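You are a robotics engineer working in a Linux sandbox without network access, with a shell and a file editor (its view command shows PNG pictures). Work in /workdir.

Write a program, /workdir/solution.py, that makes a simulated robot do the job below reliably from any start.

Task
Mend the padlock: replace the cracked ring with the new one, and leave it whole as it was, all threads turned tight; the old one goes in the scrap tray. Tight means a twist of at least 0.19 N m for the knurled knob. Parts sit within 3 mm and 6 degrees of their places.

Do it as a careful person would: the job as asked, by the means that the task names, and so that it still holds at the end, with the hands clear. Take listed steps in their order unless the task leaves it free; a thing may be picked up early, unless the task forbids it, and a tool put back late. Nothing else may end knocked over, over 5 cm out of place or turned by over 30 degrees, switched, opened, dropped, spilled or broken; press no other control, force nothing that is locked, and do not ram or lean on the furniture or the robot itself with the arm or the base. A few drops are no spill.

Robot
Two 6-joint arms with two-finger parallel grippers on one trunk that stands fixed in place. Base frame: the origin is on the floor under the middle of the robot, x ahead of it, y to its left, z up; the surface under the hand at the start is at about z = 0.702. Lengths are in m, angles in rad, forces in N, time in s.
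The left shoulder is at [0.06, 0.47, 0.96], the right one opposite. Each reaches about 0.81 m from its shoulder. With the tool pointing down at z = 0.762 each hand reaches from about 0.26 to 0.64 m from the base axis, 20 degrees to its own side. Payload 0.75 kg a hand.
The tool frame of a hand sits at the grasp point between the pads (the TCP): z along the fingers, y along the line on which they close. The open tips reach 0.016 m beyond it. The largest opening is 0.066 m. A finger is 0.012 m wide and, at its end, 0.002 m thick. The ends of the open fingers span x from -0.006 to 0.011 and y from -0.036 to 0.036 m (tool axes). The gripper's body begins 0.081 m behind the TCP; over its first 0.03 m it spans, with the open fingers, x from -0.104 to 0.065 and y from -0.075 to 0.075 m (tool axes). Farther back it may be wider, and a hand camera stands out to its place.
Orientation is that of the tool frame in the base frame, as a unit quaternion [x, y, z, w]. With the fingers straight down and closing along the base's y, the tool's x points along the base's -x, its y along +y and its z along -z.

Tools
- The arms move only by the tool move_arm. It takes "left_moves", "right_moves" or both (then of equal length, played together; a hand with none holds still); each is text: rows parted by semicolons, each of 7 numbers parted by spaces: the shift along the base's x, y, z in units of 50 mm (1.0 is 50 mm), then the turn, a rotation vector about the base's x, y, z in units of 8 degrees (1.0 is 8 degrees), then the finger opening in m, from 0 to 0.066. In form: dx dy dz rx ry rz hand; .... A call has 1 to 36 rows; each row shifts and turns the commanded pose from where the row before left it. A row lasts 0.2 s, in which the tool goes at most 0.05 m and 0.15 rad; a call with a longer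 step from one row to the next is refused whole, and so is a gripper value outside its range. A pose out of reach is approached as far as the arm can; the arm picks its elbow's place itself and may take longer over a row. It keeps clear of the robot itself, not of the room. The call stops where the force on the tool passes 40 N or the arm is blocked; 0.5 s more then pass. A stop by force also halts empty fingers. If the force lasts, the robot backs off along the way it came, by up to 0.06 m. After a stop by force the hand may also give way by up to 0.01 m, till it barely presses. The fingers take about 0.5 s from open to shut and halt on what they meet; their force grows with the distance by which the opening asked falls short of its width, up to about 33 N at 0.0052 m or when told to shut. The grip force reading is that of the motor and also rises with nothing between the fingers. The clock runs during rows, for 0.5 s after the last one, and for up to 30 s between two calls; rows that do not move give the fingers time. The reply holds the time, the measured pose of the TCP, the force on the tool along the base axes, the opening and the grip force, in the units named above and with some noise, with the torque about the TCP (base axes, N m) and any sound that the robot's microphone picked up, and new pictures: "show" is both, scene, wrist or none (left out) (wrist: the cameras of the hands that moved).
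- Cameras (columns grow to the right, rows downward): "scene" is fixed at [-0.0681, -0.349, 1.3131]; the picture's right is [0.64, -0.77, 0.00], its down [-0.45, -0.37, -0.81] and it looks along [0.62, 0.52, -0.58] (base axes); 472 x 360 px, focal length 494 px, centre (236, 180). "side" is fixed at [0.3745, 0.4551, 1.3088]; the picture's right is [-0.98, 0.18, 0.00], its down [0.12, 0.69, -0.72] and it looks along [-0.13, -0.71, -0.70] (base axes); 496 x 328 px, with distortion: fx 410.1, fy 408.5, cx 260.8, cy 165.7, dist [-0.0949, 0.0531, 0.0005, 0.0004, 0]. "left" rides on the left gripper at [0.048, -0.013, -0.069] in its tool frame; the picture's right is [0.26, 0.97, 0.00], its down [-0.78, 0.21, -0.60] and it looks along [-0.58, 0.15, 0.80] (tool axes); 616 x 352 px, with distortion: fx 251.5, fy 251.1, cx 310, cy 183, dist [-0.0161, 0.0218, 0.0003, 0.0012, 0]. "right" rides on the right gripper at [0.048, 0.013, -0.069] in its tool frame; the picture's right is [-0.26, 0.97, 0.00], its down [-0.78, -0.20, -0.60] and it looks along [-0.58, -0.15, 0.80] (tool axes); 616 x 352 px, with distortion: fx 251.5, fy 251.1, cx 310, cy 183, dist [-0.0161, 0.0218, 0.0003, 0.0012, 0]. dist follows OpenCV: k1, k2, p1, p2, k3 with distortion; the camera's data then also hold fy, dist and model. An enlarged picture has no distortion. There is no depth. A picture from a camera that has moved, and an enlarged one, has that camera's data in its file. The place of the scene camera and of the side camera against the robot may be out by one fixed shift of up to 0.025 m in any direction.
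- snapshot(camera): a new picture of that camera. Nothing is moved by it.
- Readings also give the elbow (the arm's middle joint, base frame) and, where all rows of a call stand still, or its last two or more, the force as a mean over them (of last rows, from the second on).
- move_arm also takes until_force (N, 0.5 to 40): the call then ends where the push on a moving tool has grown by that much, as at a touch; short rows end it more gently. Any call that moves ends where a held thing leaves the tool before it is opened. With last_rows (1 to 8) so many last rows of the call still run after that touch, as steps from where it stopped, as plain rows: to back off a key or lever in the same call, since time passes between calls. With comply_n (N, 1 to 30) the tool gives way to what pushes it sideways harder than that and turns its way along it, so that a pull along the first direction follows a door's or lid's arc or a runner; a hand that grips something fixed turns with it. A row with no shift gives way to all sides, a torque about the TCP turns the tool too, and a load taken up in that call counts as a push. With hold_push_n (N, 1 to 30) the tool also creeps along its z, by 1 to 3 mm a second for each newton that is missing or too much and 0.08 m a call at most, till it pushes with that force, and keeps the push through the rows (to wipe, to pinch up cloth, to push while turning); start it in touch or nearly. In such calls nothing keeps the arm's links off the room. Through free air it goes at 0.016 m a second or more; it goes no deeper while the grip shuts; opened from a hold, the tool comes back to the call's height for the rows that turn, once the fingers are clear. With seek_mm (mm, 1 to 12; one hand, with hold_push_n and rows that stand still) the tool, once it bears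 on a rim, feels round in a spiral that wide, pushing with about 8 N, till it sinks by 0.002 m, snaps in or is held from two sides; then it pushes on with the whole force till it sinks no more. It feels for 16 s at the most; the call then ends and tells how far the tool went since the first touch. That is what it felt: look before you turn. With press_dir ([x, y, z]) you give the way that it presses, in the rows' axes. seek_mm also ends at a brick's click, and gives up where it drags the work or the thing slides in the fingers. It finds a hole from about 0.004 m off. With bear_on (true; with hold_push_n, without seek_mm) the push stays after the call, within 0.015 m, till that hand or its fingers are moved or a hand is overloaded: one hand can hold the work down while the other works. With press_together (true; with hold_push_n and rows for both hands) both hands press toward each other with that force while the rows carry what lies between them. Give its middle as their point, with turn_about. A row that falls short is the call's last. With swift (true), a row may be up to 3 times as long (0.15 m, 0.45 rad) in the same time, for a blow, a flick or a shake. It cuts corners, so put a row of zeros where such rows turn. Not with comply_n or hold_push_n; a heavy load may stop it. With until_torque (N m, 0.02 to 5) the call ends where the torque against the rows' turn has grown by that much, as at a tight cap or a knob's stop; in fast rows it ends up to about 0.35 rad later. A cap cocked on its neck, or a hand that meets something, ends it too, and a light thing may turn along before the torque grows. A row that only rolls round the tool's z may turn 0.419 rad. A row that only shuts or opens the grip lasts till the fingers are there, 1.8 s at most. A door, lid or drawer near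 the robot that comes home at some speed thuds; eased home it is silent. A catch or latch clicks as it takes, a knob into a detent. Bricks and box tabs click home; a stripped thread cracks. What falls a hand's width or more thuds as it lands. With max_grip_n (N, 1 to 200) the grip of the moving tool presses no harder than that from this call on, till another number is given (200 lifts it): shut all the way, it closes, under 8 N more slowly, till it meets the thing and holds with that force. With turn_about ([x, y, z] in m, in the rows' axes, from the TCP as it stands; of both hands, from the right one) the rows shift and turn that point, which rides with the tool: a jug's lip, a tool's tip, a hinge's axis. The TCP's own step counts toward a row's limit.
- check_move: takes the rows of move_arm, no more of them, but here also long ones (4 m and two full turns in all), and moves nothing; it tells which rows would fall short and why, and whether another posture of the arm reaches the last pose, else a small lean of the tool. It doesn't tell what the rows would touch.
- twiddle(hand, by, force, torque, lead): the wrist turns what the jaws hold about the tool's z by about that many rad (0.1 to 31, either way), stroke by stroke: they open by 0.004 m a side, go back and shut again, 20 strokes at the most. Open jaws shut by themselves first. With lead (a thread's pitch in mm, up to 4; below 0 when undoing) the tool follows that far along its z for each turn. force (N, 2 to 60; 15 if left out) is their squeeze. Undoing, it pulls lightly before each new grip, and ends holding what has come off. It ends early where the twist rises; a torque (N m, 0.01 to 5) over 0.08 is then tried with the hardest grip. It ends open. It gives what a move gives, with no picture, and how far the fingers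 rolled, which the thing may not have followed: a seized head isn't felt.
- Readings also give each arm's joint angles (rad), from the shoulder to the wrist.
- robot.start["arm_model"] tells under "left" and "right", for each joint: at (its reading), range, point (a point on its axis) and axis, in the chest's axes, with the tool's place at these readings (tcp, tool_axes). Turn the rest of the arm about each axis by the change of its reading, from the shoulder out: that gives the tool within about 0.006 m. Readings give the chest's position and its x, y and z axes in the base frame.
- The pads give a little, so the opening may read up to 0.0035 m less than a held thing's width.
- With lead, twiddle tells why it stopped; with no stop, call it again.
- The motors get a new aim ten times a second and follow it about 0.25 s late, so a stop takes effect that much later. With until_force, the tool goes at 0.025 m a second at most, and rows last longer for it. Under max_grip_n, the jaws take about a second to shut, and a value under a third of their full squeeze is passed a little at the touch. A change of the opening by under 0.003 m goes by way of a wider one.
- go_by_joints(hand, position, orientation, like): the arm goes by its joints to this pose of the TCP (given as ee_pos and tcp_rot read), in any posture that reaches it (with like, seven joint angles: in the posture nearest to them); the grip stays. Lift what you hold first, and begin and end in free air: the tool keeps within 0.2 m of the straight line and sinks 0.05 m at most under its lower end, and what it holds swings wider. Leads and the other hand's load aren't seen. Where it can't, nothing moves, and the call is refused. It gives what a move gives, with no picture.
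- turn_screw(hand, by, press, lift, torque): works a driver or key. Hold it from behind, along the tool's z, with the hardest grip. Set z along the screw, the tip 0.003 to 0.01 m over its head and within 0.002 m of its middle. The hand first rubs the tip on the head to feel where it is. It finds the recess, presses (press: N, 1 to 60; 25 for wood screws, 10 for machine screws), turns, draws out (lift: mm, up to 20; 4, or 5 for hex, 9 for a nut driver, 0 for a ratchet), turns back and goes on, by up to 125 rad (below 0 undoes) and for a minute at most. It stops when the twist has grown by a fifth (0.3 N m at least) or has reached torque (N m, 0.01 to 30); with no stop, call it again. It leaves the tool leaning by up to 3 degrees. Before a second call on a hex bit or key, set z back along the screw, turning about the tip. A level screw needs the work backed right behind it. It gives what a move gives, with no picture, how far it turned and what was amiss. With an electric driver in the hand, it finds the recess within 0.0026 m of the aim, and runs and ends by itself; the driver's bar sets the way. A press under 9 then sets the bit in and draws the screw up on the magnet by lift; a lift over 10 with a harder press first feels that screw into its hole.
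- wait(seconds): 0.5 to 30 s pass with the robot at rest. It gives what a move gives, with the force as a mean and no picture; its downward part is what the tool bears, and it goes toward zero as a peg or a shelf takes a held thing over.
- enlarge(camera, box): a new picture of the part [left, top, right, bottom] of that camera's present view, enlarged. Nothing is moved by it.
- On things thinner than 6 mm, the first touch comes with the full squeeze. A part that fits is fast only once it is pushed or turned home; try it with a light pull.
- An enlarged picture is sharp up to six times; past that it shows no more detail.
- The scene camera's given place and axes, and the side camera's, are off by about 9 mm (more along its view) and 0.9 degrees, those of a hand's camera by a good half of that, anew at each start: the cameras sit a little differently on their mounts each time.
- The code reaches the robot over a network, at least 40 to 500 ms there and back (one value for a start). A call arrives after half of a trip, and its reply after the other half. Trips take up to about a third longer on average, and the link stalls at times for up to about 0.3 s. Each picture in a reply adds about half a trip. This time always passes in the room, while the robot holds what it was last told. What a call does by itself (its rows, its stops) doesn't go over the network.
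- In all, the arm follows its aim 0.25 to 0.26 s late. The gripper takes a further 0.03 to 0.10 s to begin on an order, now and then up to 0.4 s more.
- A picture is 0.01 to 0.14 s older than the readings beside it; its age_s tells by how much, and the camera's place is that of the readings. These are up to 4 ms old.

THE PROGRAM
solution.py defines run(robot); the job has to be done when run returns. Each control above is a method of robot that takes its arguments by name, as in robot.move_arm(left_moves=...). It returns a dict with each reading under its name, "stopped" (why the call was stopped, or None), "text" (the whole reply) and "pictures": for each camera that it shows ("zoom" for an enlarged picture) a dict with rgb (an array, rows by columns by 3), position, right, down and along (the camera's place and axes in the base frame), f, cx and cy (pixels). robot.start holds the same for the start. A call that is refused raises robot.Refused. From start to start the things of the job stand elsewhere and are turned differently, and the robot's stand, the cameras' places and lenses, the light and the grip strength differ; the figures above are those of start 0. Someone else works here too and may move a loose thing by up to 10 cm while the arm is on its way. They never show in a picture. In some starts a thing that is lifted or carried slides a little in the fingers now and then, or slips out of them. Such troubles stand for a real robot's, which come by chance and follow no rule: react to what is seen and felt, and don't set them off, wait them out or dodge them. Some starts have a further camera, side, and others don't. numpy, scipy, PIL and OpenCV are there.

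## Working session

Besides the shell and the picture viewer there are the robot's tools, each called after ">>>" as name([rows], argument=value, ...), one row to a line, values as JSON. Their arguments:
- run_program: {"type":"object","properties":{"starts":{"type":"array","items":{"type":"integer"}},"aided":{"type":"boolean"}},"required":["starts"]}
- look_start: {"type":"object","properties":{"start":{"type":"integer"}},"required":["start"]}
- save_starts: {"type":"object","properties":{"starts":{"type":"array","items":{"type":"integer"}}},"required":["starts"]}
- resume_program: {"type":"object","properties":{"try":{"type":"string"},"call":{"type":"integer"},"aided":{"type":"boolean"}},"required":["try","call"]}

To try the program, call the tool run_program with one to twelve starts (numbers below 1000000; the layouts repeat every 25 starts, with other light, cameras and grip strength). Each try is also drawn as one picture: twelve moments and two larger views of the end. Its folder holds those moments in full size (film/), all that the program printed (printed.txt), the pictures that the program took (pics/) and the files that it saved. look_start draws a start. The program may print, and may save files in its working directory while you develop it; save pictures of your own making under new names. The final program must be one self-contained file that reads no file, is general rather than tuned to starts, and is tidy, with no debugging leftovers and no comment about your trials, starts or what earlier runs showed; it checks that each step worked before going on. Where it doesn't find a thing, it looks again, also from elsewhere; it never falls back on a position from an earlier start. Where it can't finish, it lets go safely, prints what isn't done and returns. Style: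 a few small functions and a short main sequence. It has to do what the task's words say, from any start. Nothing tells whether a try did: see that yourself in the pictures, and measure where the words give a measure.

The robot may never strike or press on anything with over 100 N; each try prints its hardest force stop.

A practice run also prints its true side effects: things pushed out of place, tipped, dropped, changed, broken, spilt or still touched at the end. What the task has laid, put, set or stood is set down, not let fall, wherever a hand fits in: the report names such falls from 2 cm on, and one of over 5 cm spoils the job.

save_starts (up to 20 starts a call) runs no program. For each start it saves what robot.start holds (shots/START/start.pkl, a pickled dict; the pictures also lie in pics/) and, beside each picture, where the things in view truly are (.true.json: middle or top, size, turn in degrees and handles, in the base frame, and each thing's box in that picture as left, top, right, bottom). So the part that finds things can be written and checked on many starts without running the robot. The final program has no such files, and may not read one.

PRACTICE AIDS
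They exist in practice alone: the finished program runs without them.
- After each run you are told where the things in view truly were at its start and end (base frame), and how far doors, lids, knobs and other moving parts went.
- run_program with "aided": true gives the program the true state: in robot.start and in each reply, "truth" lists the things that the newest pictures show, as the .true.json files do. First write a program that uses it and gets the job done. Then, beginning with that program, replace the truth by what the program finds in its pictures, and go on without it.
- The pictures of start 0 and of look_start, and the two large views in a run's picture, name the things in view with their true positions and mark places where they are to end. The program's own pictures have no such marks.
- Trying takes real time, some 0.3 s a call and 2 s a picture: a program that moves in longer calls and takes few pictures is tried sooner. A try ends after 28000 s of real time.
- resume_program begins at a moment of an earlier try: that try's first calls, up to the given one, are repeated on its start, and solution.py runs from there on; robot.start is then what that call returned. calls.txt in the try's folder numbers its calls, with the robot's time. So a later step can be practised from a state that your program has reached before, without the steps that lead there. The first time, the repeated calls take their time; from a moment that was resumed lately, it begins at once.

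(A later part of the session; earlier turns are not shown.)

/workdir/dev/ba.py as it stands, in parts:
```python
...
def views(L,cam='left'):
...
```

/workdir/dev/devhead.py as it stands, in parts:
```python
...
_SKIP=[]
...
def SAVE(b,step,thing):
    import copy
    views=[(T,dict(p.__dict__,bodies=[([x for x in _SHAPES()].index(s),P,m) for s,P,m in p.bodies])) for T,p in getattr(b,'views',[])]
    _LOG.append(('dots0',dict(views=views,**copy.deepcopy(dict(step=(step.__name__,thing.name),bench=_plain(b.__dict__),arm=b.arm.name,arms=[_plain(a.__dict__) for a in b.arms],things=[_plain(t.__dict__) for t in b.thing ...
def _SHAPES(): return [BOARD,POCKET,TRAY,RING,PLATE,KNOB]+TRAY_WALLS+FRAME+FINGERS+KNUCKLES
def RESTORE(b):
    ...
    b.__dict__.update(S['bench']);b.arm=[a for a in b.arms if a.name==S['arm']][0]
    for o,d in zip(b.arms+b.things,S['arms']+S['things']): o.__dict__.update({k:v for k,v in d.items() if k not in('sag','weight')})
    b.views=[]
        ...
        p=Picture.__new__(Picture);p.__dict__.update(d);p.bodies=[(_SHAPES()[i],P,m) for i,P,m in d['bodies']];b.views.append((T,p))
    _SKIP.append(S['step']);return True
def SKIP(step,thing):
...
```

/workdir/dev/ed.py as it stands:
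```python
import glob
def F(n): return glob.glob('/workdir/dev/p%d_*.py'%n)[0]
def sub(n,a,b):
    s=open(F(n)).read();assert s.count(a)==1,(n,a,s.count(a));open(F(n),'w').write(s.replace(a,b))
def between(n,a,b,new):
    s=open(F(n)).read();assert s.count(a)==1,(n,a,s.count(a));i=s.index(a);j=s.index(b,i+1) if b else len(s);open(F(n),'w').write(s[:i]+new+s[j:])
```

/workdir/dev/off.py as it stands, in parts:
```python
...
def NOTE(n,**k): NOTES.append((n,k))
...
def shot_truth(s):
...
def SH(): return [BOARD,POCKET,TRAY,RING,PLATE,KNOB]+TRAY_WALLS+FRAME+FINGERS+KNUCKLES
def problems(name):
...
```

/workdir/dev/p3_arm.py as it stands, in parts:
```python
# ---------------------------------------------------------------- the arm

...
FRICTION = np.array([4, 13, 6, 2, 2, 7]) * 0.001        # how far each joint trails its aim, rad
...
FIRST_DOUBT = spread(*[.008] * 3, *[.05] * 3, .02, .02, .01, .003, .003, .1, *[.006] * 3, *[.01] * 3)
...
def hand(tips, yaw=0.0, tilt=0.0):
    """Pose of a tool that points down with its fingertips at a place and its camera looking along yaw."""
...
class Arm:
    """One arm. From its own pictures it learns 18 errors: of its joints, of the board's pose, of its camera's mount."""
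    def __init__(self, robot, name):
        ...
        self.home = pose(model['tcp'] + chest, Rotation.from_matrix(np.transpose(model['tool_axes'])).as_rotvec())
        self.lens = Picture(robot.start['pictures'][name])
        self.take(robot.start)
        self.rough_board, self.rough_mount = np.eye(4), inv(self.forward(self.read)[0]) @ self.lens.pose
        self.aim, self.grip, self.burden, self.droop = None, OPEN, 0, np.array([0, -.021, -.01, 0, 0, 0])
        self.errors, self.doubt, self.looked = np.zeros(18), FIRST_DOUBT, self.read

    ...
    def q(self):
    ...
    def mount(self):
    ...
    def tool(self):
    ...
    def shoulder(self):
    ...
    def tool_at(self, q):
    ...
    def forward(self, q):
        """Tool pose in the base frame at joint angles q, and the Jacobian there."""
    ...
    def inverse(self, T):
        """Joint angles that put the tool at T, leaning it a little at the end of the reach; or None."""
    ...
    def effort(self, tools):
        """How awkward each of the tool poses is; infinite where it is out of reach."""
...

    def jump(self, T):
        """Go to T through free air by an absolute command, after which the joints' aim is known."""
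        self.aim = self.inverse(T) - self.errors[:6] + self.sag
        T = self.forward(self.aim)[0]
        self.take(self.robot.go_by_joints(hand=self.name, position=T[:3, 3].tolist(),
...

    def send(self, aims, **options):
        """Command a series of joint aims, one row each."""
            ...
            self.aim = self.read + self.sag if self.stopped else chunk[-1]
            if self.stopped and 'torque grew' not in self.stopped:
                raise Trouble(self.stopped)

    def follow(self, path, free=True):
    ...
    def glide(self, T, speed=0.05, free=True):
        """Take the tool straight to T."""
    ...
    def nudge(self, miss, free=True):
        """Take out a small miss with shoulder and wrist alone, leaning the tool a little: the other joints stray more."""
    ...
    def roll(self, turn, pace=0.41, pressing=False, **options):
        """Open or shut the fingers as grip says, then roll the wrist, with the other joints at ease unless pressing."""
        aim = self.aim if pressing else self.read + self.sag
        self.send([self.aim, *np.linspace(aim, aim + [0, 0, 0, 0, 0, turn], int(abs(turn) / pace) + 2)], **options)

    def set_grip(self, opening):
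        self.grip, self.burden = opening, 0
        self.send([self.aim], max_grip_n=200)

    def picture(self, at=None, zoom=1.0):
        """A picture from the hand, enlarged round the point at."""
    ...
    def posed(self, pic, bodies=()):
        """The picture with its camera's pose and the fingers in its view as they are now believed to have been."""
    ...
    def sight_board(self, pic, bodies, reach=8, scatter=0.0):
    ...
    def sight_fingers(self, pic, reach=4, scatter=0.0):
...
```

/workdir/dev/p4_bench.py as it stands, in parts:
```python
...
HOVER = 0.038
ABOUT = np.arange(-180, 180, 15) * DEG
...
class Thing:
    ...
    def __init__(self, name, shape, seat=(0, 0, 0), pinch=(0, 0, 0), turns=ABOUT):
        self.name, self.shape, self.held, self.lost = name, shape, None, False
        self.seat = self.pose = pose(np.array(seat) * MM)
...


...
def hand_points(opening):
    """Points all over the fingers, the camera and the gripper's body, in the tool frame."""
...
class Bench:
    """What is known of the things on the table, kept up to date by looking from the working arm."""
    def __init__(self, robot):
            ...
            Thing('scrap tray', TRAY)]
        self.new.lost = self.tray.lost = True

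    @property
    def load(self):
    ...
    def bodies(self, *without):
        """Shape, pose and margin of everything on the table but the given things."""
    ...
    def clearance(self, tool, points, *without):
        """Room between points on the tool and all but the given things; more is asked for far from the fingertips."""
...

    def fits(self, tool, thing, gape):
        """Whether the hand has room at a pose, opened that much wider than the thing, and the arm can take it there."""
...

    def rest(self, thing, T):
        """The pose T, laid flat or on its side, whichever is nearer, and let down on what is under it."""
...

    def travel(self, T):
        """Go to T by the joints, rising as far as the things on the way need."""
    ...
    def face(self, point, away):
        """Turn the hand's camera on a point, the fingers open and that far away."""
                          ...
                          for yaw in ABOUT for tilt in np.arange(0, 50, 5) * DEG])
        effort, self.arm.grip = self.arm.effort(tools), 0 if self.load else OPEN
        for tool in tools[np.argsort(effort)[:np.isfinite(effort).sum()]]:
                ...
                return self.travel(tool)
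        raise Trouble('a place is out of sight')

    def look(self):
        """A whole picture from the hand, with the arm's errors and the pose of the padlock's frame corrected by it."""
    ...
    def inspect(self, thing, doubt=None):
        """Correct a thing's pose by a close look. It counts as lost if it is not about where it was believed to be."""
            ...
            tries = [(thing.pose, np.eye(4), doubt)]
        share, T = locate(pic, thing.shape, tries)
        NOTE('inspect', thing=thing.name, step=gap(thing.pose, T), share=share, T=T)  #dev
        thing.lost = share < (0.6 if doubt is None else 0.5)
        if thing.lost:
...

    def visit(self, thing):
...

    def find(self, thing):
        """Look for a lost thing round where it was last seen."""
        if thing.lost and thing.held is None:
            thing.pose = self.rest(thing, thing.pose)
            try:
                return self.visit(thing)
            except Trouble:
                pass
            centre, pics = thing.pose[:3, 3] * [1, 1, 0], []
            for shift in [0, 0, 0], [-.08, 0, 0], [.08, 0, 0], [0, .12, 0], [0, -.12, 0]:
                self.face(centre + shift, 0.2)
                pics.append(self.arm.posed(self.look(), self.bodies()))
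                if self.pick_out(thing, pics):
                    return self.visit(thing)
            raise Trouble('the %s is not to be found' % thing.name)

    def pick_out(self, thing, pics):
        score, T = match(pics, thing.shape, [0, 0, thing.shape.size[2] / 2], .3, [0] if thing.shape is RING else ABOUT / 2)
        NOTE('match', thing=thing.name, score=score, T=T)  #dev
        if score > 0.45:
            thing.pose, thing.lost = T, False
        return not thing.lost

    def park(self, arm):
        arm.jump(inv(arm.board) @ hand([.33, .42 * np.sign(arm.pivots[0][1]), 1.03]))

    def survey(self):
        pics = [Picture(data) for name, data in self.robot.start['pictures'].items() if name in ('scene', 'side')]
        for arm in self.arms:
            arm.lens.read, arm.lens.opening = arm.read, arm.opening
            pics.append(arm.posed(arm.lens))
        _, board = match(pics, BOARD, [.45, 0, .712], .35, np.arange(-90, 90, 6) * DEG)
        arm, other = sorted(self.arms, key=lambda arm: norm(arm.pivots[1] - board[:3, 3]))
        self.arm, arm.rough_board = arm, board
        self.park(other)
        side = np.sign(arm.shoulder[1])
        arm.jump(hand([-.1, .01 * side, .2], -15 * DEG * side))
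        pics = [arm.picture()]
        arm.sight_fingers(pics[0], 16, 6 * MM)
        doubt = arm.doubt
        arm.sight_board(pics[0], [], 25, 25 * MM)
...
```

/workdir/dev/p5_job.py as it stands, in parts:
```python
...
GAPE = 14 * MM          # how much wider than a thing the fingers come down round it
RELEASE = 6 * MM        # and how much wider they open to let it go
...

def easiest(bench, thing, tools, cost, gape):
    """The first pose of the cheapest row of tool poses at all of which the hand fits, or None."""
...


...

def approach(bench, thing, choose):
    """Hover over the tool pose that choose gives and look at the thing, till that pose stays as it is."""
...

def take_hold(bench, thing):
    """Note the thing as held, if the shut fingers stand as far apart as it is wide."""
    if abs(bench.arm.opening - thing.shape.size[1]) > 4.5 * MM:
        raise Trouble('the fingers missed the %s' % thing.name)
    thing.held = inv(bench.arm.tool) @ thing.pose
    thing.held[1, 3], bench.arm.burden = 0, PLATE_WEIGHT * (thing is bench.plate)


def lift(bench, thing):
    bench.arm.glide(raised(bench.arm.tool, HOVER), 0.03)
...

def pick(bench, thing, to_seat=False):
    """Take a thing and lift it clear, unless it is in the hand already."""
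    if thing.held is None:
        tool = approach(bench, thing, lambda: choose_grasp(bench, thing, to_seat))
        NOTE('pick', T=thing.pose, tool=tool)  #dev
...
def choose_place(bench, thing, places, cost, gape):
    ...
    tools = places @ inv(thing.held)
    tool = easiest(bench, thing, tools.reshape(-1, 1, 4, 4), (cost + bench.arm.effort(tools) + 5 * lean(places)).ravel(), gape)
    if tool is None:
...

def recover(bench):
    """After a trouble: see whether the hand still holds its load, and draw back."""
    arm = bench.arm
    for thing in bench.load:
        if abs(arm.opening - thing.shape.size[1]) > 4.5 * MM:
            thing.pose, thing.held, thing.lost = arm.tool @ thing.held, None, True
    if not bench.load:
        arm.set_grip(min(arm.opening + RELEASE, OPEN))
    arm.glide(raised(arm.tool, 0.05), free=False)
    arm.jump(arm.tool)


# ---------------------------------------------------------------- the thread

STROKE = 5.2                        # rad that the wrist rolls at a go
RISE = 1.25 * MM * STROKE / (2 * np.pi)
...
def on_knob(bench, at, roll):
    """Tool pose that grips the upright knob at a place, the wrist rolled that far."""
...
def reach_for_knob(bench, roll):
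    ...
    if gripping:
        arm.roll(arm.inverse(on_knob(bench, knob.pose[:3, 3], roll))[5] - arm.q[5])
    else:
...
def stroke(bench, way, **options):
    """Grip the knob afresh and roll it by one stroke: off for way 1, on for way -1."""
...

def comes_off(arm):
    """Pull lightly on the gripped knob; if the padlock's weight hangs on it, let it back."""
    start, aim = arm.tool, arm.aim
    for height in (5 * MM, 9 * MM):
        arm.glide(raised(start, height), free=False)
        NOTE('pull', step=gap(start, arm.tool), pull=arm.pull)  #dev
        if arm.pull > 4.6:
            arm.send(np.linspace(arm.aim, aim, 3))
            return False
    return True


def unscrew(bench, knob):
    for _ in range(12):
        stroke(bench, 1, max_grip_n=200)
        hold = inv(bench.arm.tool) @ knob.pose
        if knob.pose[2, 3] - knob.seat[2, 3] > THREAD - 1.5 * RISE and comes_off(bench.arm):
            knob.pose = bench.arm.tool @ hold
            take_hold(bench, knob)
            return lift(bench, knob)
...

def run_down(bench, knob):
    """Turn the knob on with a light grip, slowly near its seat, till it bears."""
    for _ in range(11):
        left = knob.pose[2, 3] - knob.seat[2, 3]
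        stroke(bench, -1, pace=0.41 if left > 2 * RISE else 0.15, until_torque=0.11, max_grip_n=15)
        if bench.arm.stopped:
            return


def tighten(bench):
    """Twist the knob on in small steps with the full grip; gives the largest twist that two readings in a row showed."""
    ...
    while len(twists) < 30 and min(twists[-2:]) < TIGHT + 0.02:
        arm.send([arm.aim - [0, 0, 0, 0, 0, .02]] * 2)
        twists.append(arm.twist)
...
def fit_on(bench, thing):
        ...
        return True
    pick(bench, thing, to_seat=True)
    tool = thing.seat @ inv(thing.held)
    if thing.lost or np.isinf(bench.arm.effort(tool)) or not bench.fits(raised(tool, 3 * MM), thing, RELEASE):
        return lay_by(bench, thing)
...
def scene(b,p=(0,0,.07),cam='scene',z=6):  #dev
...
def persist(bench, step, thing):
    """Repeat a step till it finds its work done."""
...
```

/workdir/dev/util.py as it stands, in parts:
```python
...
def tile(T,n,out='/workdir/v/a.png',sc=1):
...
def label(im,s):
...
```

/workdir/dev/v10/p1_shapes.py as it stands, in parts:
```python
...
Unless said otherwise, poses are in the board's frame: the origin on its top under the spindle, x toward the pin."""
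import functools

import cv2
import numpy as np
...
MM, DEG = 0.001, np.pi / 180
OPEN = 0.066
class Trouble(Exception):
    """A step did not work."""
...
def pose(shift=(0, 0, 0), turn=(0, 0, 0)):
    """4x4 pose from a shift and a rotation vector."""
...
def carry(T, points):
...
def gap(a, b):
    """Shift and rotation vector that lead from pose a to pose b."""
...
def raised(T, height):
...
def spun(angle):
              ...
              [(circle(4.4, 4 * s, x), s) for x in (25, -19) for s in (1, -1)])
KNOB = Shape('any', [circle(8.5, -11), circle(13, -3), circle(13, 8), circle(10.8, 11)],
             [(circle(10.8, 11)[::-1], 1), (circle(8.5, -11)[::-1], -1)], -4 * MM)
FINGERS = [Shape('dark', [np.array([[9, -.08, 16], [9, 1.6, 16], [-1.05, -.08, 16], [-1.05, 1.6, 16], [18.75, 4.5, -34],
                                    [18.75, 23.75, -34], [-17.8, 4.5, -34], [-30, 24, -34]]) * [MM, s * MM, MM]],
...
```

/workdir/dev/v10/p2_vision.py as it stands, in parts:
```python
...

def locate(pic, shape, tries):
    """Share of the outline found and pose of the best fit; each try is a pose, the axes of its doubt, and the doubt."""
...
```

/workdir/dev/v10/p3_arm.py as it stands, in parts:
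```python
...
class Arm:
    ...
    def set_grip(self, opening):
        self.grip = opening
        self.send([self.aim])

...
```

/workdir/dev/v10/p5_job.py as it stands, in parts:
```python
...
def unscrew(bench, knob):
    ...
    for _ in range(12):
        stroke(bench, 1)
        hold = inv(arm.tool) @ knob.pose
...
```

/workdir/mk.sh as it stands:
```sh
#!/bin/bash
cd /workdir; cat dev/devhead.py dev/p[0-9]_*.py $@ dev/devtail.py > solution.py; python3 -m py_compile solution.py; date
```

```bash
cd /workdir && mkdir -p dev/v18 && cp dev/p?_*.py dev/v18/ && python3 - <<'E'
exec(open('dev/ed.py').read())
between(1,"KNOB = Shape(","FINGERS = ","""KNOB = Shape('any', [circle(8.5, -11), circle(13.5, -2.8), circle(13.5, 7.8), circle(10.75, 11)],
             [(circle(r, z)[::-1], np.sign(z)) for r, z in ((10.75, 11), (13.5, 7.8), (8.5, -11))], -4 * MM)
""")
sub(3,"        self.lens = Picture(robot.start['pictures'][name])\n","""        self.leftward = np.r_[0, 0, 0, 0, 0, -np.sign(self.axes[5] @ self.home[:3, 2])]
        self.lens = Picture(robot.start['pictures'][name])
""")
sub(3,"""            if self.stopped and 'torque grew' not in self.stopped:
                raise Trouble(self.stopped)
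""","""            if self.stopped and 'torque grew' in self.stopped:
                return
            if self.stopped:
                raise Trouble(self.stopped)
""")
sub(3,"aim + [0, 0, 0, 0, 0, turn]","aim + turn * self.leftward")
between(3,"    def jump(self, T):","        T = self.forward(self.aim)[0]",'''    def jump(self, q):
        """Go to joint angles through free air by an absolute command, after which the joints' aim is known."""
        self.aim = q - self.errors[:6] + self.sag
''')
sub(4,"arm.jump(inv(arm.board) @ hand([.33, .42 * np.sign(arm.pivots[0][1]), 1.03]))","arm.jump(arm.inverse(inv(arm.board) @ hand([.33, .42 * np.sign(arm.pivots[0][1]), 1.03])))")
sub(4,"arm.jump(hand([-.1, .01 * side, .2], -15 * DEG * side))","arm.jump(arm.inverse(hand([-.1, .01 * side, .2], -15 * DEG * side)))")
sub(5,"arm.roll(arm.inverse(on_knob(bench, knob.pose[:3, 3], roll))[5] - arm.q[5])","arm.roll((arm.inverse(on_knob(bench, knob.pose[:3, 3], roll)) - arm.q) @ arm.leftward)")
sub(5,"arm.send([arm.aim - [0, 0, 0, 0, 0, .02]] * 2)","arm.send([arm.aim - 0.02 * arm.leftward] * 2)")
E
export OMP_NUM_THREADS=1 OPENBLAS_NUM_THREADS=1
cat > /tmp/s1.py <<'E'
exec(open('/workdir/dev/off.py').read())
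for name in '18.2 18.20 18.7 18.1 18.0 18.22'.split():
    out={}
    for p in problems(name):
        sh=SH()[p['shape']];pic=p['pic']
        share,T=locate(pic,sh,p['tries']) if sh is KNOB else p['res']
        pts,n=outline(pic,T,sh);vis=pic.sees(pts)
        inner=(pts+T[:3,3])/2*.5+pts*.5
        ok=pic.sees(inner)
        col=pic.colours(pic.project(inner[ok])[None])[0] if ok.any() else np.zeros((1,3))
        t=tinted(sh.tint,col).mean()
        out.setdefault((p['shape'],p['held']),[]).append('%d:%.2f/%.2f/%s'%(p['c'],share,vis.mean(),'%.2f'%t if sh is not KNOB else ','.join('%d'%v for v in np.median(col,0))))
    for k in sorted(out): print(name,k,' '.join(out[k] if k[0]!=5 else out[k][::3]))
E
python3 /tmp/s1.py; python3 - <<'E'
import sys;sys.path.insert(0,'/workdir/dev')
from util import *
tile([label(cv2.resize(cv2.imread(glob.glob('/workdir/shots/%d/pics/*scene.png'%s)[0]),(300,225),interpolation=cv2.INTER_AREA),s) for s in range(25)],5)
E
```

```text
18.2 (2, True) 92:0.90/0.59/0.98
18.2 (3, False) 80:0.92/0.93/0.58 101:0.90/1.00/0.46 104:0.96/1.00/0.80 131:0.92/0.93/1.00
18.2 (3, True) 89:0.87/0.78/0.45 111:0.87/0.77/0.72 114:0.84/0.75/0.79
18.2 (4, False) 58:0.88/0.89/0.77 77:0.93/1.00/0.74 134:0.93/1.00/0.73 159:0.91/0.93/0.76
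18.2 (4, True) 65:0.86/0.85/0.80 140:0.83/0.85/0.82 143:0.85/0.86/0.77
18.2 (5, False) 9:0.80/1.00/235,226,213 22:0.86/1.00/227,210,190 32:0.88/1.00/222,204,185 161:0.77/1.00/167,150,107 190:0.89/1.00/83,70,47 203:0.85/1.00/81,67,44 221:0.91/0.90/143,124,85
18.2 (5, True) 46:0.84/0.83/74,61,37
18.20 (2, True) 92:0.85/0.37/1.00
18.20 (3, False) 81:0.87/0.94/0.43 101:0.96/1.00/0.09 104:0.96/1.00/0.92 107:0.98/1.00/0.87 137:0.90/0.94/1.00
18.20 (3, True) 89:0.74/0.77/0.10 116:0.77/0.74/0.57 119:0.83/0.74/0.88
18.20 (4, False) 60:0.90/0.76/0.83 78:0.88/0.82/0.63 140:0.87/0.83/0.67 165:0.86/0.85/0.83
18.20 (4, True) 66:0.92/0.87/0.88 151:0.73/0.88/0.93 154:0.77/0.88/0.90
18.20 (5, False) 9:0.87/1.00/246,240,231 21:0.82/1.00/222,215,197 38:0.83/1.00/231,228,211 167:0.78/1.00/173,162,121 197:0.85/1.00/93,80,51 211:0.88/1.00/100,86,59 234:0.87/1.00/123,111,86 264:0.88/1.00/129,114,89 297:0.87/1.00/122,108,80
18.20 (5, True) 48:0.80/0.80/85,71,39
18.7 (2, True) 90:0.31/0.62/0.62 95:0.41/0.74/0.26 108:0.66/0.89/0.60 111:0.47/0.65/0.39 116:0.30/0.84/0.14 129:0.65/0.89/0.61 132:0.25/0.59/0.42 137:0.28/0.82/0.07 150:0.60/0.88/0.53 155:0.61/0.89/0.61 158:0.68/0.66/0.57 161:0.28/0.57/0.34 166:0.21/0.85/0.21 181:0.22/0.92/0.28 196:0.22/0.89/0.25 209:0.68/0.87/0.74 212:0.66/0.47/0.87
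18.7 (3, False) 10:0.68/0.22/0.00 79:0.60/0.23/0.00 221:0.58/0.94/0.47 227:0.96/1.00/0.70 230:0.38/0.58/0.00 236:0.28/0.97/0.00 243:0.97/1.00/0.89 246:0.96/1.00/0.89 270:0.40/0.88/0.55 276:0.34/0.84/0.61 292:0.29/0.96/0.26 308:0.41/0.71/0.62 324:0.33/0.68/0.55 340:0.32/0.74/0.61 356:0.32/0.56/0.54 372:0.31/0.83/0.58 388:0.30/0.88/0.47
18.7 (3, True) 85:0.46/0.85/0.51 252:0.74/0.74/0.90 255:0.75/0.74/0.66
18.7 (4, False) 58:0.95/0.58/0.95 76:0.86/1.00/0.60
18.7 (4, True) 64:0.89/0.87/0.67
18.7 (5, False) 12:0.82/0.90/252,252,252 24:0.87/0.91/250,251,247 33:0.90/0.94/232,232,227
18.7 (5, True) 46:0.80/0.83/77,68,45
18.1 (2, True) 96:0.86/0.66/1.00
18.1 (3, False) 84:0.83/0.94/0.55 87:0.86/0.95/0.42 105:0.82/1.00/0.57 108:0.90/1.00/0.84 125:0.96/1.00/0.85 128:0.98/1.00/0.85 144:0.98/1.00/0.85 147:0.98/1.00/0.85 164:0.98/1.00/0.85 167:0.98/1.00/0.84 184:0.98/1.00/0.85 187:0.98/1.00/0.85 224:0.97/0.93/0.73
18.1 (3, True) 93:0.82/0.76/0.22 115:0.85/0.76/0.73 134:0.87/0.76/0.88 154:0.90/0.75/0.88 174:0.86/0.75/0.88 195:0.88/0.75/0.88 198:0.82/0.75/0.39
18.1 (4, False) 62:0.89/0.84/0.90 81:0.84/1.00/0.75 227:0.88/1.00/0.79 252:0.86/0.86/0.92
18.1 (4, True) 70:0.77/0.85/0.95 238:0.79/0.86/0.88 241:0.92/0.86/0.94
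18.1 (5, False) 9:0.89/1.00/212,203,190 21:0.80/1.00/171,160,149 38:0.82/1.00/197,186,173 254:0.81/1.00/149,136,101
18.1 (5, True) 50:0.79/0.69/74,60,32
18.0 (5, False) 9:0.87/1.00/78,75,59
18.22 (5, False) 9:0.88/1.00/93,80,54
```

View /workdir/v/a.png

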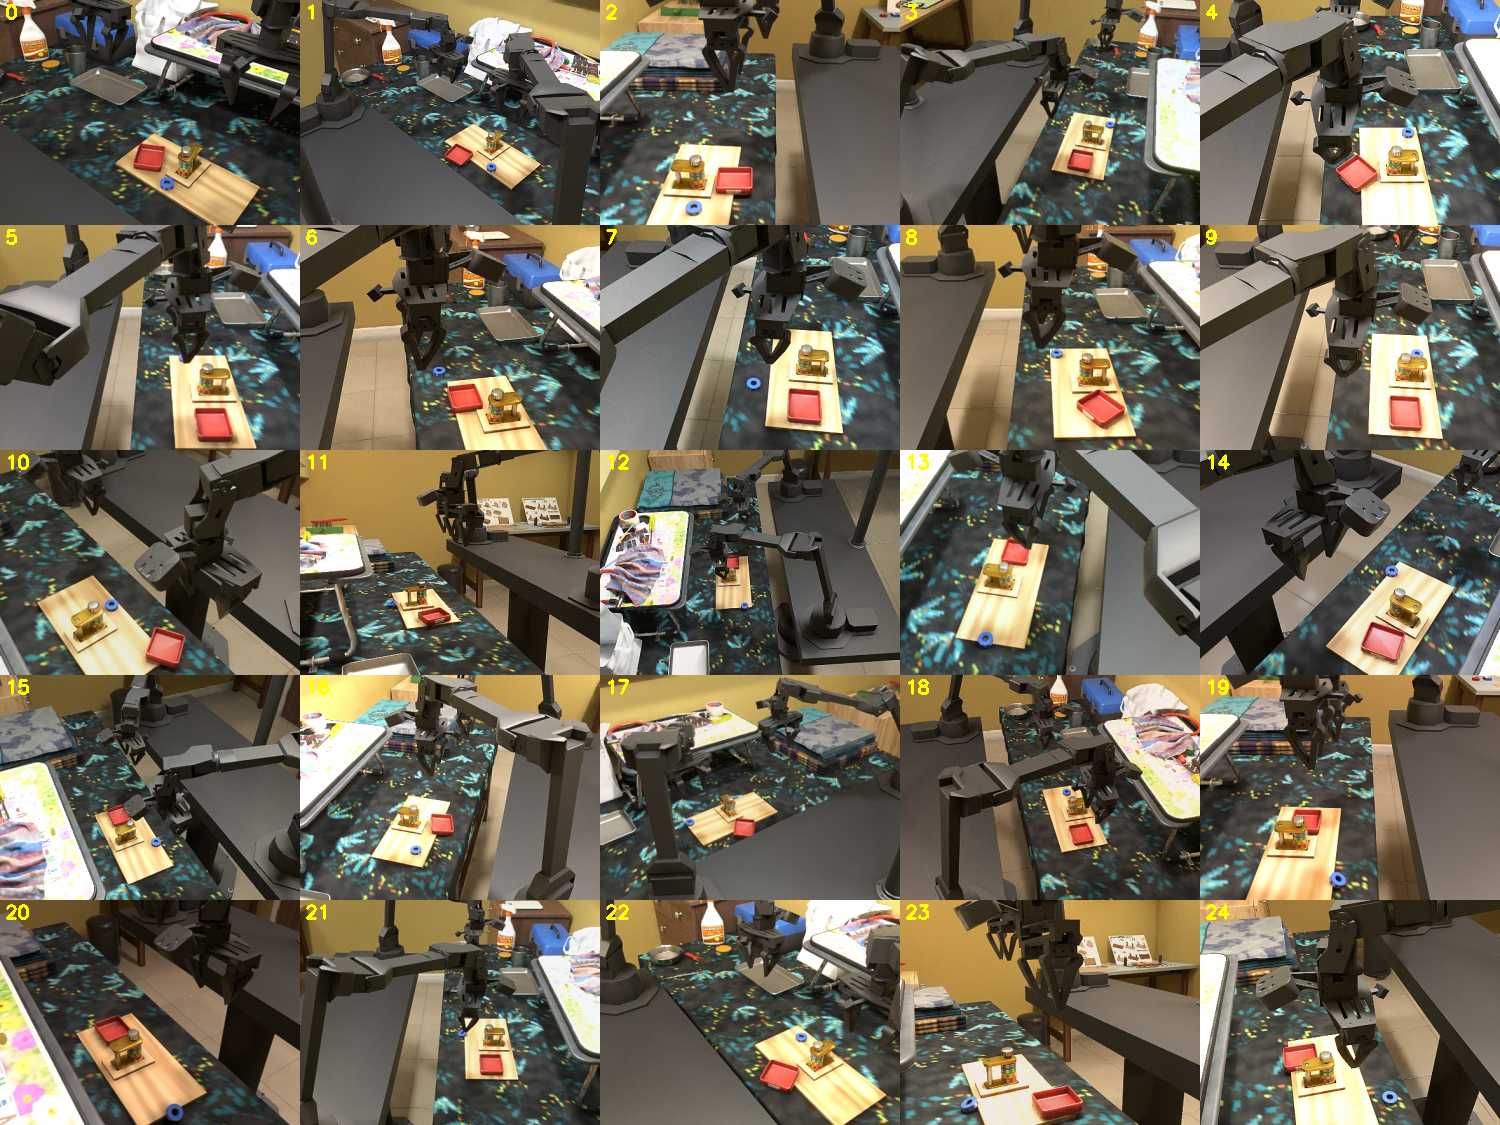

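```bash
cd /workdir && python3 - <<'E'
exec(open('dev/ed.py').read())
between(2,"def locate(pic, shape, tries):",None,'''def locate(pic, shape, tries, solids):
    """Share of the outline found and pose of the best fit that is mostly in sight and keeps out of the solids.

    Each try is a pose, the axes of its doubt, and the doubt."""
    fits = []
    for x, y in (0, 0), (1, 0), (-1, 0), (.5, 1), (-.5, 1), (.5, -1), (-.5, -1):
        for guess, axes, doubt in tries:
            about = pose(guess[:3, 3] - axes[:3, 3]) @ axes
            step, _, share = fit(pic, [(shape, inv(about) @ guess)], about, doubt, 10, np.r_[x, y, 0, 0, 0, 0] * 6 * MM)
            T = about @ pose(step[:3], step[3:]) @ inv(about) @ guess
            share *= ramp(pic.sees(outline(pic, T, shape)[0]).mean(), 0, 0.35)
            fits.append((share * ramp(distance(carry(T, shape.points), solids).min(), -7 * MM, -3.5 * MM), T))
            if fits[-1][0] > 0.8:
                return fits[-1]
    return max(fits, key=lambda found: found[0])


''')
sub(4,"share, T = locate(pic, thing.shape, tries)","share, T = locate(pic, thing.shape, tries, self.bodies(*self.things) + GROUND)")
sub(4,"thing.lost = share < (0.6 if doubt is None else 0.5)","thing.lost = share < (0.66 if len(tries) > 1 else 0.58)")
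between(5,"def lift(bench, thing):","def pick(",'''def comes_off(arm):
    """Pull lightly on what is gripped; if the padlock's weight hangs on it, let it back."""
    start, aim = arm.tool, arm.aim
    for height in (5 * MM, 9 * MM):
        arm.glide(raised(start, height), free=False)
        NOTE('pull', step=gap(start, arm.tool), pull=arm.pull)  #dev
        if arm.pull > 4.6 + arm.burden / 2:
            arm.send(np.linspace(arm.aim, aim, 3))
            return False
    return True


def lift(bench, thing):
    bench.arm.glide(raised(bench.arm.tool, HOVER - 9 * MM), 0.03)
    NOTE('lifted', pull=bench.arm.pull)  #dev
    bench.inspect(thing)


''')
between(5,'''def comes_off(arm):
    """Pull lightly on the gripped knob''',"def unscrew(","")
sub(5,"""        take_hold(bench, thing)
        lift(bench, thing)
""","""        take_hold(bench, thing)
        if not comes_off(bench.arm):
            thing.held = None
            raise Trouble('the %s sticks' % thing.name)
        lift(bench, thing)
""")
between(5,"def recover(bench):","# ------",'''def recover(bench):
    """After a trouble: see whether the hand still holds its load, and draw back."""
    arm = bench.arm
    for thing in bench.load:
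        if abs(arm.opening - thing.shape.size[1]) > 4.5 * MM:
            thing.pose, thing.held, thing.lost = arm.tool @ thing.held, None, True
    if not bench.load:
        arm.set_grip(min(arm.opening + RELEASE, OPEN))
    for _ in range(2 * (arm.tool[2, 3] < 0.13)):
        arm.nudge(np.r_[0, 0, 0.022, 0, 0, 0], free=False)
    arm.jump(arm.q)


''')
between(5,"def run_down(bench, knob):","def tighten",'''def run_down(bench, knob):
    """Turn the knob on, slowly near its seat, till it bears."""
    for _ in range(11):
        left = knob.pose[2, 3] - knob.seat[2, 3]
        stroke(bench, -1, pace=0.41 if left > 2.5 * RISE else 0.12, until_torque=0.07)
        if bench.arm.stopped:
            return


''')
sub(5,"stroke(bench, 1, max_grip_n=200)","stroke(bench, 1)")
sub(3,"self.send([self.aim], max_grip_n=200)","self.send([self.aim])")
sub(5,"if thing.lost or np.isinf(bench.arm.effort(tool)) or not","if thing.lost or lean(tool) < 122 * DEG or not")
E
grep -n "max_grip" dev/p*.py; sed -n 1,12p runs/018_start2/calls.txt | cut -c1-250; python3 dev/log.py 18.2 36 46 -m | grep -v 'follow\|learn\|frame T' | cut -c1-200
```

```text
1 3.2 s go_by_joints
2 4.5 s go_by_joints
3 4.6 s enlarge
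4 8.8 s move_arm
5 8.9 s enlarge
6 15.4 s move_arm
7 15.5 s enlarge
8 26.8 s move_arm
9 26.9 s enlarge
10 28.0 s move_arm
11 29.5 s move_arm
12 30.5 s move_arm
36 move_arm 84.3 l [0.4241, 0.1521, 0.8051] F [-0.4, -0.5, 0.5] M [-0.01, 0.04, 0.01] g 0.0407 0.1 j3 1.46 j6 -2.54  
36   # settle miss=[ 0.3 -0.3  0. ][-0.2 -0.3  0. ]
37 move_arm 88.2 l [0.4252, 0.1526, 0.8064] F [-0.2, 1.1, 1.6] M [-0.06, -0.1, -0.02] g 0.0259 32.9 j3 1.46 j6 2.65  
38 move_arm 89.3 l [0.4249, 0.1529, 0.8065] F [2.3, -1.6, -7.7] M [-0.1, -0.08, -0.02] g 0.0259 33.0 j3 1.46 j6 2.66  
38   # pull step=[-0.3  0.3  0.1][0.1 0.1 0.4] pull=7.7
39 move_arm 90.5 l [0.4252, 0.1527, 0.8065] F [0.9, -0.3, -0.1] M [0.12, 0.02, -0.01] g 0.0259 33.3 j3 1.46 j6 2.66  
40 move_arm 94.3 l [0.4254, 0.1523, 0.8066] F [-0.9, 0.6, 0.1] M [-0.06, 0.0, 0.06] g 0.0399 0.1 j3 1.46 j6 -2.52  
41   # inspect thing=knob step=[ 0.4 -0.   0.5][-0. -0.  0.] share=0.7544 T=[-0.8 -1.  87.6] yaw 0.0 tilt 0.0
41   # settle miss=[-0.6 -0.7  0. ][-0.1 -0.  -1. ]
42 move_arm 98.4 l [0.425, 0.1523, 0.8069] F [0.3, 0.8, -0.4] M [-0.02, -0.04, -0.03] g 0.026 33.8 j3 1.46 j6 2.67  
43 move_arm 99.5 l [0.4248, 0.1523, 0.81] F [0.5, 0.6, -2.8] M [-0.04, -0.02, -0.01] g 0.026 33.3 j3 1.46 j6 2.68  
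43   # pull step=[-0.2  0.   3.1][-0.  -0.   0.4] pull=2.8
44 move_arm 100.5 l [0.4243, 0.1528, 0.8131] F [-0.5, 0.5, -2.7] M [0.0, -0.01, -0.02] g 0.026 33.0 j3 1.45 j6 2.67  
44   # pull step=[-0.7  0.5  6.2][0.1 0.1 0.1] pull=2.7
45 move_arm 102.7 l [0.4232, 0.1536, 0.8484] F [-0.4, 0.8, -1.7] M [-0.01, -0.04, 0.0] g 0.026 32.8 j3 1.43 j6 2.67  
45   # lifted pull=1.7
46   # inspect thing=knob step=[ 0.1 -0.2  0.2][-1.3 -0.5  0. ] share=0.7619 T=[ -2.3   0.8 130.5] yaw 0.4 tilt 1.2
46   # held step=[ 0.4  0.  -1.2][  1.5   1.1 108.7]
```

```bash
cd /workdir && python3 - <<'E'
exec(open('dev/ed.py').read())
sub(5,"HOVER - 9 * MM), 0.03)","HOVER - 5 * MM), 0.03)")
sub(5,"""        if bench.arm.stopped:
            return
""","""        if bench.arm.stopped and left < 3.5 * RISE:
            return
""")
# two arms
between(4,"    def fits(self","    def rest(",'''    def fits(self, arm, tool, thing, gape):
        """Whether the hand has room at a pose, opened that much wider than the thing, and the arm can take it there."""
        points = hand_points(thing.shape.size[1] + gape)
        return self.clearance(tool, points, thing) > 1.5 * MM and arm.inverse(tool) is not None

''')
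between(4,"        effort, self.arm.grip = self.arm.effort(tools)","        raise Trouble('a place is out of sight')",'''        for arm in [self.arm] + ([] if self.load else self.arms):
            effort = arm.effort(tools)
            for tool in tools[np.argsort(effort)[:np.isfinite(effort).sum()]]:
                sight = np.linspace(point, carry(tool, arm.mount[:3, 3]), 30)[8:]
                if self.clearance(tool, hand_points(OPEN)) > 0.01 and distance(sight, self.bodies(*self.things)).min() > .015:
                    self.employ(arm)
                    arm.grip = 0 if self.load else OPEN
                    return self.travel(tool)
''')
between(4,"    def find(self, thing):",None,'''    def find(self, thing):
        """Look for a lost thing round where it was last seen."""
        if thing.lost and thing.held is None:
            try:
                if thing.seen:
                    thing.pose = self.rest(thing, thing.pose)
                    return self.visit(thing)
            except Trouble:
                pass
            centre, pics = thing.pose[:3, 3] * [1, 1, 0], []
            for shift in [0, 0, 0], [-.08, 0, 0], [.08, 0, 0], [0, .12, 0], [0, -.12, 0]:
                self.face(centre + shift, 0.2)
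                pics.append(self.arm.posed(self.look(), self.bodies()))
                if self.pick_out(thing, pics):
                    return self.visit(thing)
            raise Trouble('the %s is not to be found' % thing.name)

    def pick_out(self, thing, pics):
        score, T = match(pics, thing.shape, [0, 0, thing.shape.size[2] / 2 - 4 * MM], .3, [0] if thing.shape is RING else ABOUT / 2)
        NOTE('match', thing=thing.name, score=score, T=T)  #dev
        if score > 0.35:
            thing.pose, thing.lost, thing.seen = self.rest(thing, T), False, True
        return not thing.lost

    def park(self, arm):
        arm.jump(arm.inverse(inv(arm.board) @ hand([.33, .42 * np.sign(arm.pivots[0][1]), 1.03])))

    def lookout(self, arm):
        """Tool poses high over the board from which an arm's camera sees all round it."""
        side = np.sign(arm.shoulder[1])
        back = arm.shoulder * [1, 1, 0] * max(1 - 0.6 / norm(arm.shoulder[:2]), 0)
        return [hand(back + [x, y * side, z], yaw * DEG * side)
                for x, y, z, yaw in ((-.1, .01, .2, -15), (-.03, .02, .15, 70), (-.03, .06, .15, -100))]

    def employ(self, arm):
        """Park the other arm and bring this one over the board. The first time, it learns its errors there."""
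        if arm is self.arm:
            return
        if self.arm:
            self.travel(self.lookout(self.arm)[0])
        self.park(self.arms[arm is self.arms[0]])
        self.arm, (first, *others) = arm, self.lookout(arm)
        arm.jump(arm.inverse(first))
        if not arm.views:
            arm.views = [arm.picture()]
            arm.sight_fingers(arm.views[0], 16, 6 * MM)
            doubt = arm.doubt
            arm.sight_board(arm.views[0], [], 25, 25 * MM)
            for tool in others:
                self.travel(tool)
                arm.views.append(arm.picture())
            if self.tray.lost:
                self.pick_out(self.tray, [arm.posed(pic, self.bodies()) for pic in arm.views])
            for reach in (16, 8):
                arm.doubt = doubt
                seen = [arm.sight_board(pic, self.bodies(), reach) for pic in arm.views]

    def survey(self):
        pics = [Picture(data) for name, data in self.robot.start['pictures'].items() if name in ('scene', 'side')]
        for arm in self.arms:
            arm.lens.read, arm.lens.opening = arm.read, arm.opening
            pics.append(arm.posed(arm.lens))
        _, board = match(pics, BOARD, [.45, 0, .712], .35, np.arange(-90, 90, 6) * DEG)
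        for arm in self.arms:
            arm.rough_board = board
        self.arms.sort(key=lambda arm: norm(arm.shoulder))
        self.employ(self.arms[0])
        for thing in self.tray, self.new:
            self.pick_out(thing, [self.arm.posed(pic, self.bodies(thing)) for pic in self.arm.views])
            self.find(thing)


''')
sub(4,"        self.new.lost = self.tray.lost = True\n","        self.new.lost = self.tray.lost = True\n        self.new.seen = self.tray.seen = False\n")
sub(4,"self.name, self.shape, self.held, self.lost = name, shape, None, False","self.name, self.shape, self.held, self.lost, self.seen = name, shape, None, False, True")
sub(3,"self.errors, self.doubt, self.looked = np.zeros(18), FIRST_DOUBT, self.read","self.errors, self.doubt, self.looked, self.views = np.zeros(18), FIRST_DOUBT, self.read, []")
between(5,"def easiest(","def approach(",'''def easiest(bench, arm, thing, tools, cost, gape):
    """The first pose of the cheapest row of tool poses at all of which the arm's hand fits, or None."""
    cost = cost + arm.effort(tools).sum(axis=1) + 0.02 * norm(tools[:, 0] - arm.tool, axis=(1, 2))
    for row in tools[np.argsort(cost)[:min(np.isfinite(cost).sum(), 500)]]:
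        if all(bench.fits(arm, tool, thing, gape) for tool in row):
            return row[0]
    return None


def choose_grasp(bench, thing, goal):
    """Employ an arm that can take a thing and give its tool pose; if there is one, a grasp that also suits the goal."""
    for places in ([thing.pose, goal], [thing.pose])[goal is None:]:
        for arm, gape in itertools.product(bench.arms, (GAPE, RELEASE)):
            tool = easiest(bench, arm, thing, np.array(places) @ thing.grasps[:, None], -1.5 * lean(thing.grasps), gape)
            if tool is not None:
                bench.employ(arm)
                arm.grip = thing.shape.size[1] + gape
                return tool
    raise Trouble('the %s cannot be reached' % thing.name)


''')
sub(1,"import functools\n","import functools\nimport itertools\n")
sub(5,"def pick(bench, thing, to_seat=False):","def pick(bench, thing, goal=None):")
sub(5,"choose_grasp(bench, thing, to_seat))","choose_grasp(bench, thing, goal))")
sub(5,"pick(bench, thing, to_seat=True)","pick(bench, thing, raised(thing.seat, 2 * MM))")
sub(5,"bench.fits(raised(tool, 3 * MM)","bench.fits(bench.arm, raised(tool, 4 * MM)")
sub(5,"easiest(bench, thing, tools.reshape(-1, 1, 4, 4), (cost + bench.arm.effort(tools) + 5 * lean(places)).ravel(), gape)","easiest(bench, bench.arm, thing, tools.reshape(-1, 1, 4, 4), (cost + 5 * lean(places)).ravel(), gape)")
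s=open('dev/devhead.py').read()
s=s.replace("""    views=[(T,dict(p.__dict__,bodies=[([x for x in _SHAPES()].index(s),P,m) for s,P,m in p.bodies])) for T,p in getattr(b,'views',[])]""","""    views={a.name:[dict(p.__dict__,bodies=[]) for p in a.views] for a in b.arms}""")
i=s.index("    for o,d in zip(b.arms+b.things");j=s.index("    _SKIP.append")
s=s[:i]+"""    b.arms.sort(key=lambda a:a.name!=S['arms'][0]['name'])
    for o,d in zip(b.arms+b.things,S['arms']+S['things']): o.__dict__.update({k:v for k,v in d.items() if k not in('sag','weight')})
    for a in b.arms:
        for d in (S['views'] or {}).get(a.name,[]):
            p=Picture.__new__(Picture);p.__dict__.update(d);a.views.append(p)
"""+s[j:]
open('dev/devhead.py','w').write(s)
E
cat > dev/mock.py <<'E'
# kinematic mock: tests the planners on all layouts
exec(open('/workdir/dev/off.py').read())
import time
class M:
    Refused=RuntimeError
    def __init__(s,st): s.start=pickle.load(open(f'/workdir/shots/{st}/start.pkl','rb'))
def send(a,aims,**o):
    B.rows+=len(aims)+4
    for q in aims:
        T=a.tool_at(q-a.sag);pts=hand_points(round(max(a.grip,a.opening),3))
        c=B.clearance(T,pts[pts[:,2]<-.004])
        if c<-.003: B.warn.add('hit %.0f'%(c*1000))
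        if (q!=np.clip(q,*a.limits)).any(): B.warn.add('limit')
    a.stopped='torque grew' if 'until_torque' in o and B.knob.pose[2,3]<.081 else None
    a.aim=aims[-1];a.read=a.aim-a.sag;a.opening=a.grip;a.twist=1;a.pull=6*(B.knob.held is None and .079<B.knob.pose[2,3]<.088 and a.grip==0)
    if a.grip==0: a.opening=min(B.things,key=lambda t:norm(t.pose[:3,3]-a.tool[:3,3])-(t.held is not None)).shape.size[1]
def jump(a,q): a.aim=q+a.sag;a.read=a.aim-a.sag
Arm.send=send;Arm.jump=jump;FRICTION=FRICTION*0
def inspect(b,t,doubt=None):
    b.bodies();b.rows+=2
    if t.held is None and doubt is None and t is not b.tray and not (t is b.new and norm(t.pose[:3,3]-b.ring0)<.001): t.pose=b.rest(t,t.pose)
    t.read=True;t.lost=False
Bench.inspect=inspect;Bench.look=lambda b:None;scene=lambda *a,**k:None
def setup(st,rng=None):
    global B
    tr=shot_truth(st);B=b=Bench(M(st));b.rows=0;b.warn=set();c=np.array(tr['mending board']['centre']);c[2]=.712
    for a in b.arms:a.rough_board=pose(c);a.views=[0]
    b.arms.sort(key=lambda a:norm(a.shoulder));b.employ(b.arms[0])
    for t,n in((b.new,'new ring'),(b.tray,'scrap tray')):
        p=tr[n]['centre']-c;d=np.where(abs(p[:2])-[.085,.17]==(abs(p[:2])-[.085,.17]).max(),np.sign(p[:2]),0)
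        t.pose=pose(p,np.cross([0,0,1],[*d,0])*tr[n]['tilt']*DEG)@spun((tr[n]['yaw']+90*(t is b.new))*DEG);t.lost=False
    b.ring0=b.new.pose[:3,3].copy()
    return b
def go(st,b):
    NOTES.clear();t=time.time();out='';arms=''
    try:
        for step, thing in ((set_aside, b.knob), (set_aside, b.plate), (scrap, b.old),(fit_on, b.new), (fit_on, b.plate), (screw_on, b.knob)): persist(b,step,thing);arms+=b.arm.name[0]
    except Trouble as e: out='FAIL %s'%e
    s=' '.join('%s(%d,%d)%s'%(n[0],k['T'][0,3]*1000,k['T'][1,3]*1000,'/%d'%(180.5-lean(k['tool'])/DEG) if lean(k['tool'])<3.1 else '') for n,k in NOTES if n in('pick','set down'))
    print(st,arms,'%.1fs sim %ds'%(time.time()-t,b.rows*.2),s,out,b.warn or '')
if __name__=='__main__':
  for st in [int(a) for a in sys.argv[1:]] or range(25): go(st,setup(st))
E
export OMP_NUM_THREADS=1 OPENBLAS_NUM_THREADS=1; python3 dev/mock.py | uniq
```

```text
0 rrrrr 5.5s sim 423s s(0,-80) p(19,0) s(20,-130) p(0,0) s(-17,103)/15 p(-60,12) p(20,-129) p(0,-79) FAIL no success with the knob {'hit -8', 'hit -12', 'hit -5', 'hit -9', 'hit -4', 'hit -3'}
1 lllrl 5.9s sim 431s s(0,80) p(19,0)/10 s(20,130)/10 p(0,0) s(-106,63) p(-65,-62) p(20,129)/10 p(0,79) FAIL no success with the knob {'hit -4', 'hit -3', 'hit -7'}
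2 lllll 5.7s sim 419s s(10,-80) p(19,0) s(0,130) p(0,0) s(-83,-17) p(-6,71) p(0,129) p(10,-80) FAIL no success with the knob {'hit -4', 'hit -3'}
3 lllll 7.1s sim 422s s(0,80) p(19,0) s(-20,130) p(0,0) s(0,-115)/5 p(69,114) p(-19,129) p(0,79) FAIL no success with the knob {'hit -6', 'hit -4'}
4 lllll 6.3s sim 419s s(0,80) p(19,0) s(-30,130) p(0,0) s(-94,-10) p(56,138) p(-29,129) p(0,79) FAIL no success with the knob {'hit -4', 'hit -3'}
5 lllll 6.2s sim 420s s(0,80) p(19,0) s(40,120) p(0,0) s(0,-114) p(-39,148) p(40,119) p(0,79) FAIL no success with the knob {'hit -4', 'hit -3'}
6 lllll 6.6s sim 418s s(30,90) p(19,0)/10 s(-40,-80)/10 p(0,0) s(-55,79) p(-98,226) p(-39,-80)/10 p(30,89) FAIL no success with the knob {'hit -8', 'hit -5', 'hit -7', 'hit -9', 'hit -6'}
7 lllll 6.3s sim 421s s(0,80) p(19,0) s(20,130) p(0,0) s(0,-114) p(-123,-50) p(20,129) p(0,79) FAIL no success with the knob {'hit -3'}
8 rrrrr 6.8s sim 451s s(-50,-130) p(19,0)/10 s(-50,80)/10 p(0,0) s(21,-96) p(-66,133)/20 s(-60,-70)/20 p(-59,-69) p(-49,80)/10 p(-49,-129) FAIL no success with the knob {'hit -8', 'hit -13', 'hit -7', 'hit -9', 'hit -4', 'hit -3'}
9 lllll 5.4s sim 422s s(-10,80) p(19,0) s(-30,130) p(0,0) s(0,-115)/15 p(46,82) p(-29,129) p(-9,79) FAIL no success with the knob {'hit -4', 'hit -5'}
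10 lllll 7.1s sim 419s s(0,80) p(19,0) s(-30,-90) p(0,0) s(-92,149) p(-64,-35) p(-29,-90) p(0,79) FAIL no success with the knob {'hit -8', 'hit -5', 'hit -3'}
the new ring cannot be reached; trying again
11 lll 3.4s sim 162s s(30,70) p(19,0)/10 s(-50,-80)/10 p(0,0) s(-8,133) FAIL no success with the new ring {'hit -4', 'hit -9', 'hit -3', 'hit -7'}
12 lllll 5.5s sim 422s s(0,80) p(19,0) s(20,130) p(0,0) s(0,-115)/5 p(-50,166) p(20,129) p(0,79) FAIL no success with the knob {'hit -3'}
13 lllll 6.0s sim 427s s(0,80) p(19,0) s(-50,110) p(0,0) s(0,-115)/20 p(9,164) p(-49,109) p(0,79) FAIL no success with the knob {'hit -3', 'hit -5'}
14 lllll 6.2s sim 419s s(0,80) p(19,0) s(20,130) p(0,0) s(18,-90) p(-79,116) p(20,129) p(0,79) FAIL no success with the knob {'hit -3'}
15 lllll 5.4s sim 427s s(0,80) p(19,0) s(20,130) p(0,0) s(0,-115)/5 p(-71,61) p(20,129) p(0,79) FAIL no success with the knob {'hit -3'}
16 lllll 6.6s sim 421s s(10,80) p(19,0) s(30,130) p(0,0) s(-90,-24) p(-44,112) p(30,129) p(10,79) FAIL no success with the knob {'hit -4', 'hit -3'}
17 lllll 5.8s sim 416s s(0,80) p(19,0) s(-19,-80) p(0,0) s(-101,5) p(47,157) p(-19,-80) p(0,79) FAIL no success with the knob {'hit -5', 'hit -7'}
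18 rrrlr 5.9s sim 437s s(-60,-20) p(19,0)/10 s(-50,80)/10 p(0,0) s(0,-115) p(12,124)/20 p(-49,80)/10 p(-59,-19) FAIL no success with the knob {'hit -8', 'hit -5', 'hit -7', 'hit -9', 'hit -6', 'hit -4', 'hit -3'}
19 lllll 5.4s sim 422s s(0,80) p(19,0) s(20,130) p(0,0) s(1,-87) p(-93,99)/25 p(20,129) p(0,79) FAIL no success with the knob {'hit -3'}
20 lllll 5.9s sim 423s s(0,80) p(19,0)/10 s(-50,110)/10 p(0,0) s(0,-115)/30 p(7,176)/30 p(-49,109)/10 p(0,79) FAIL no success with the knob {'hit -4'}
21 lllll 5.5s sim 417s s(0,80) p(19,0)/10 s(20,130)/10 p(0,0) s(0,-115)/30 p(-91,62)/29 p(20,129)/10 p(0,79) FAIL no success with the knob {'hit -6', 'hit -4'}
22 lllll 5.6s sim 417s s(0,80) p(19,0)/10 s(-30,130)/10 p(0,0) s(-101,24) p(47,112) p(-29,129)/10 p(0,79) FAIL no success with the knob {'hit -6', 'hit -4'}
23 lllll 5.8s sim 417s s(20,80) p(19,0)/10 s(40,130)/10 p(0,0) s(-60,133) p(98,50)/11 p(40,129)/10 p(20,79) FAIL no success with the knob {'hit -8', 'hit -5', 'hit -7', 'hit -6', 'hit -4'}
24 lllll 5.3s sim 424s s(0,80) p(19,0) s(-40,-100) p(0,0) s(55,-84)/10 p(-130,81) p(-39,-100) p(0,79) FAIL no success with the knob {'hit -4', 'hit -5', 'hit -3'}
```

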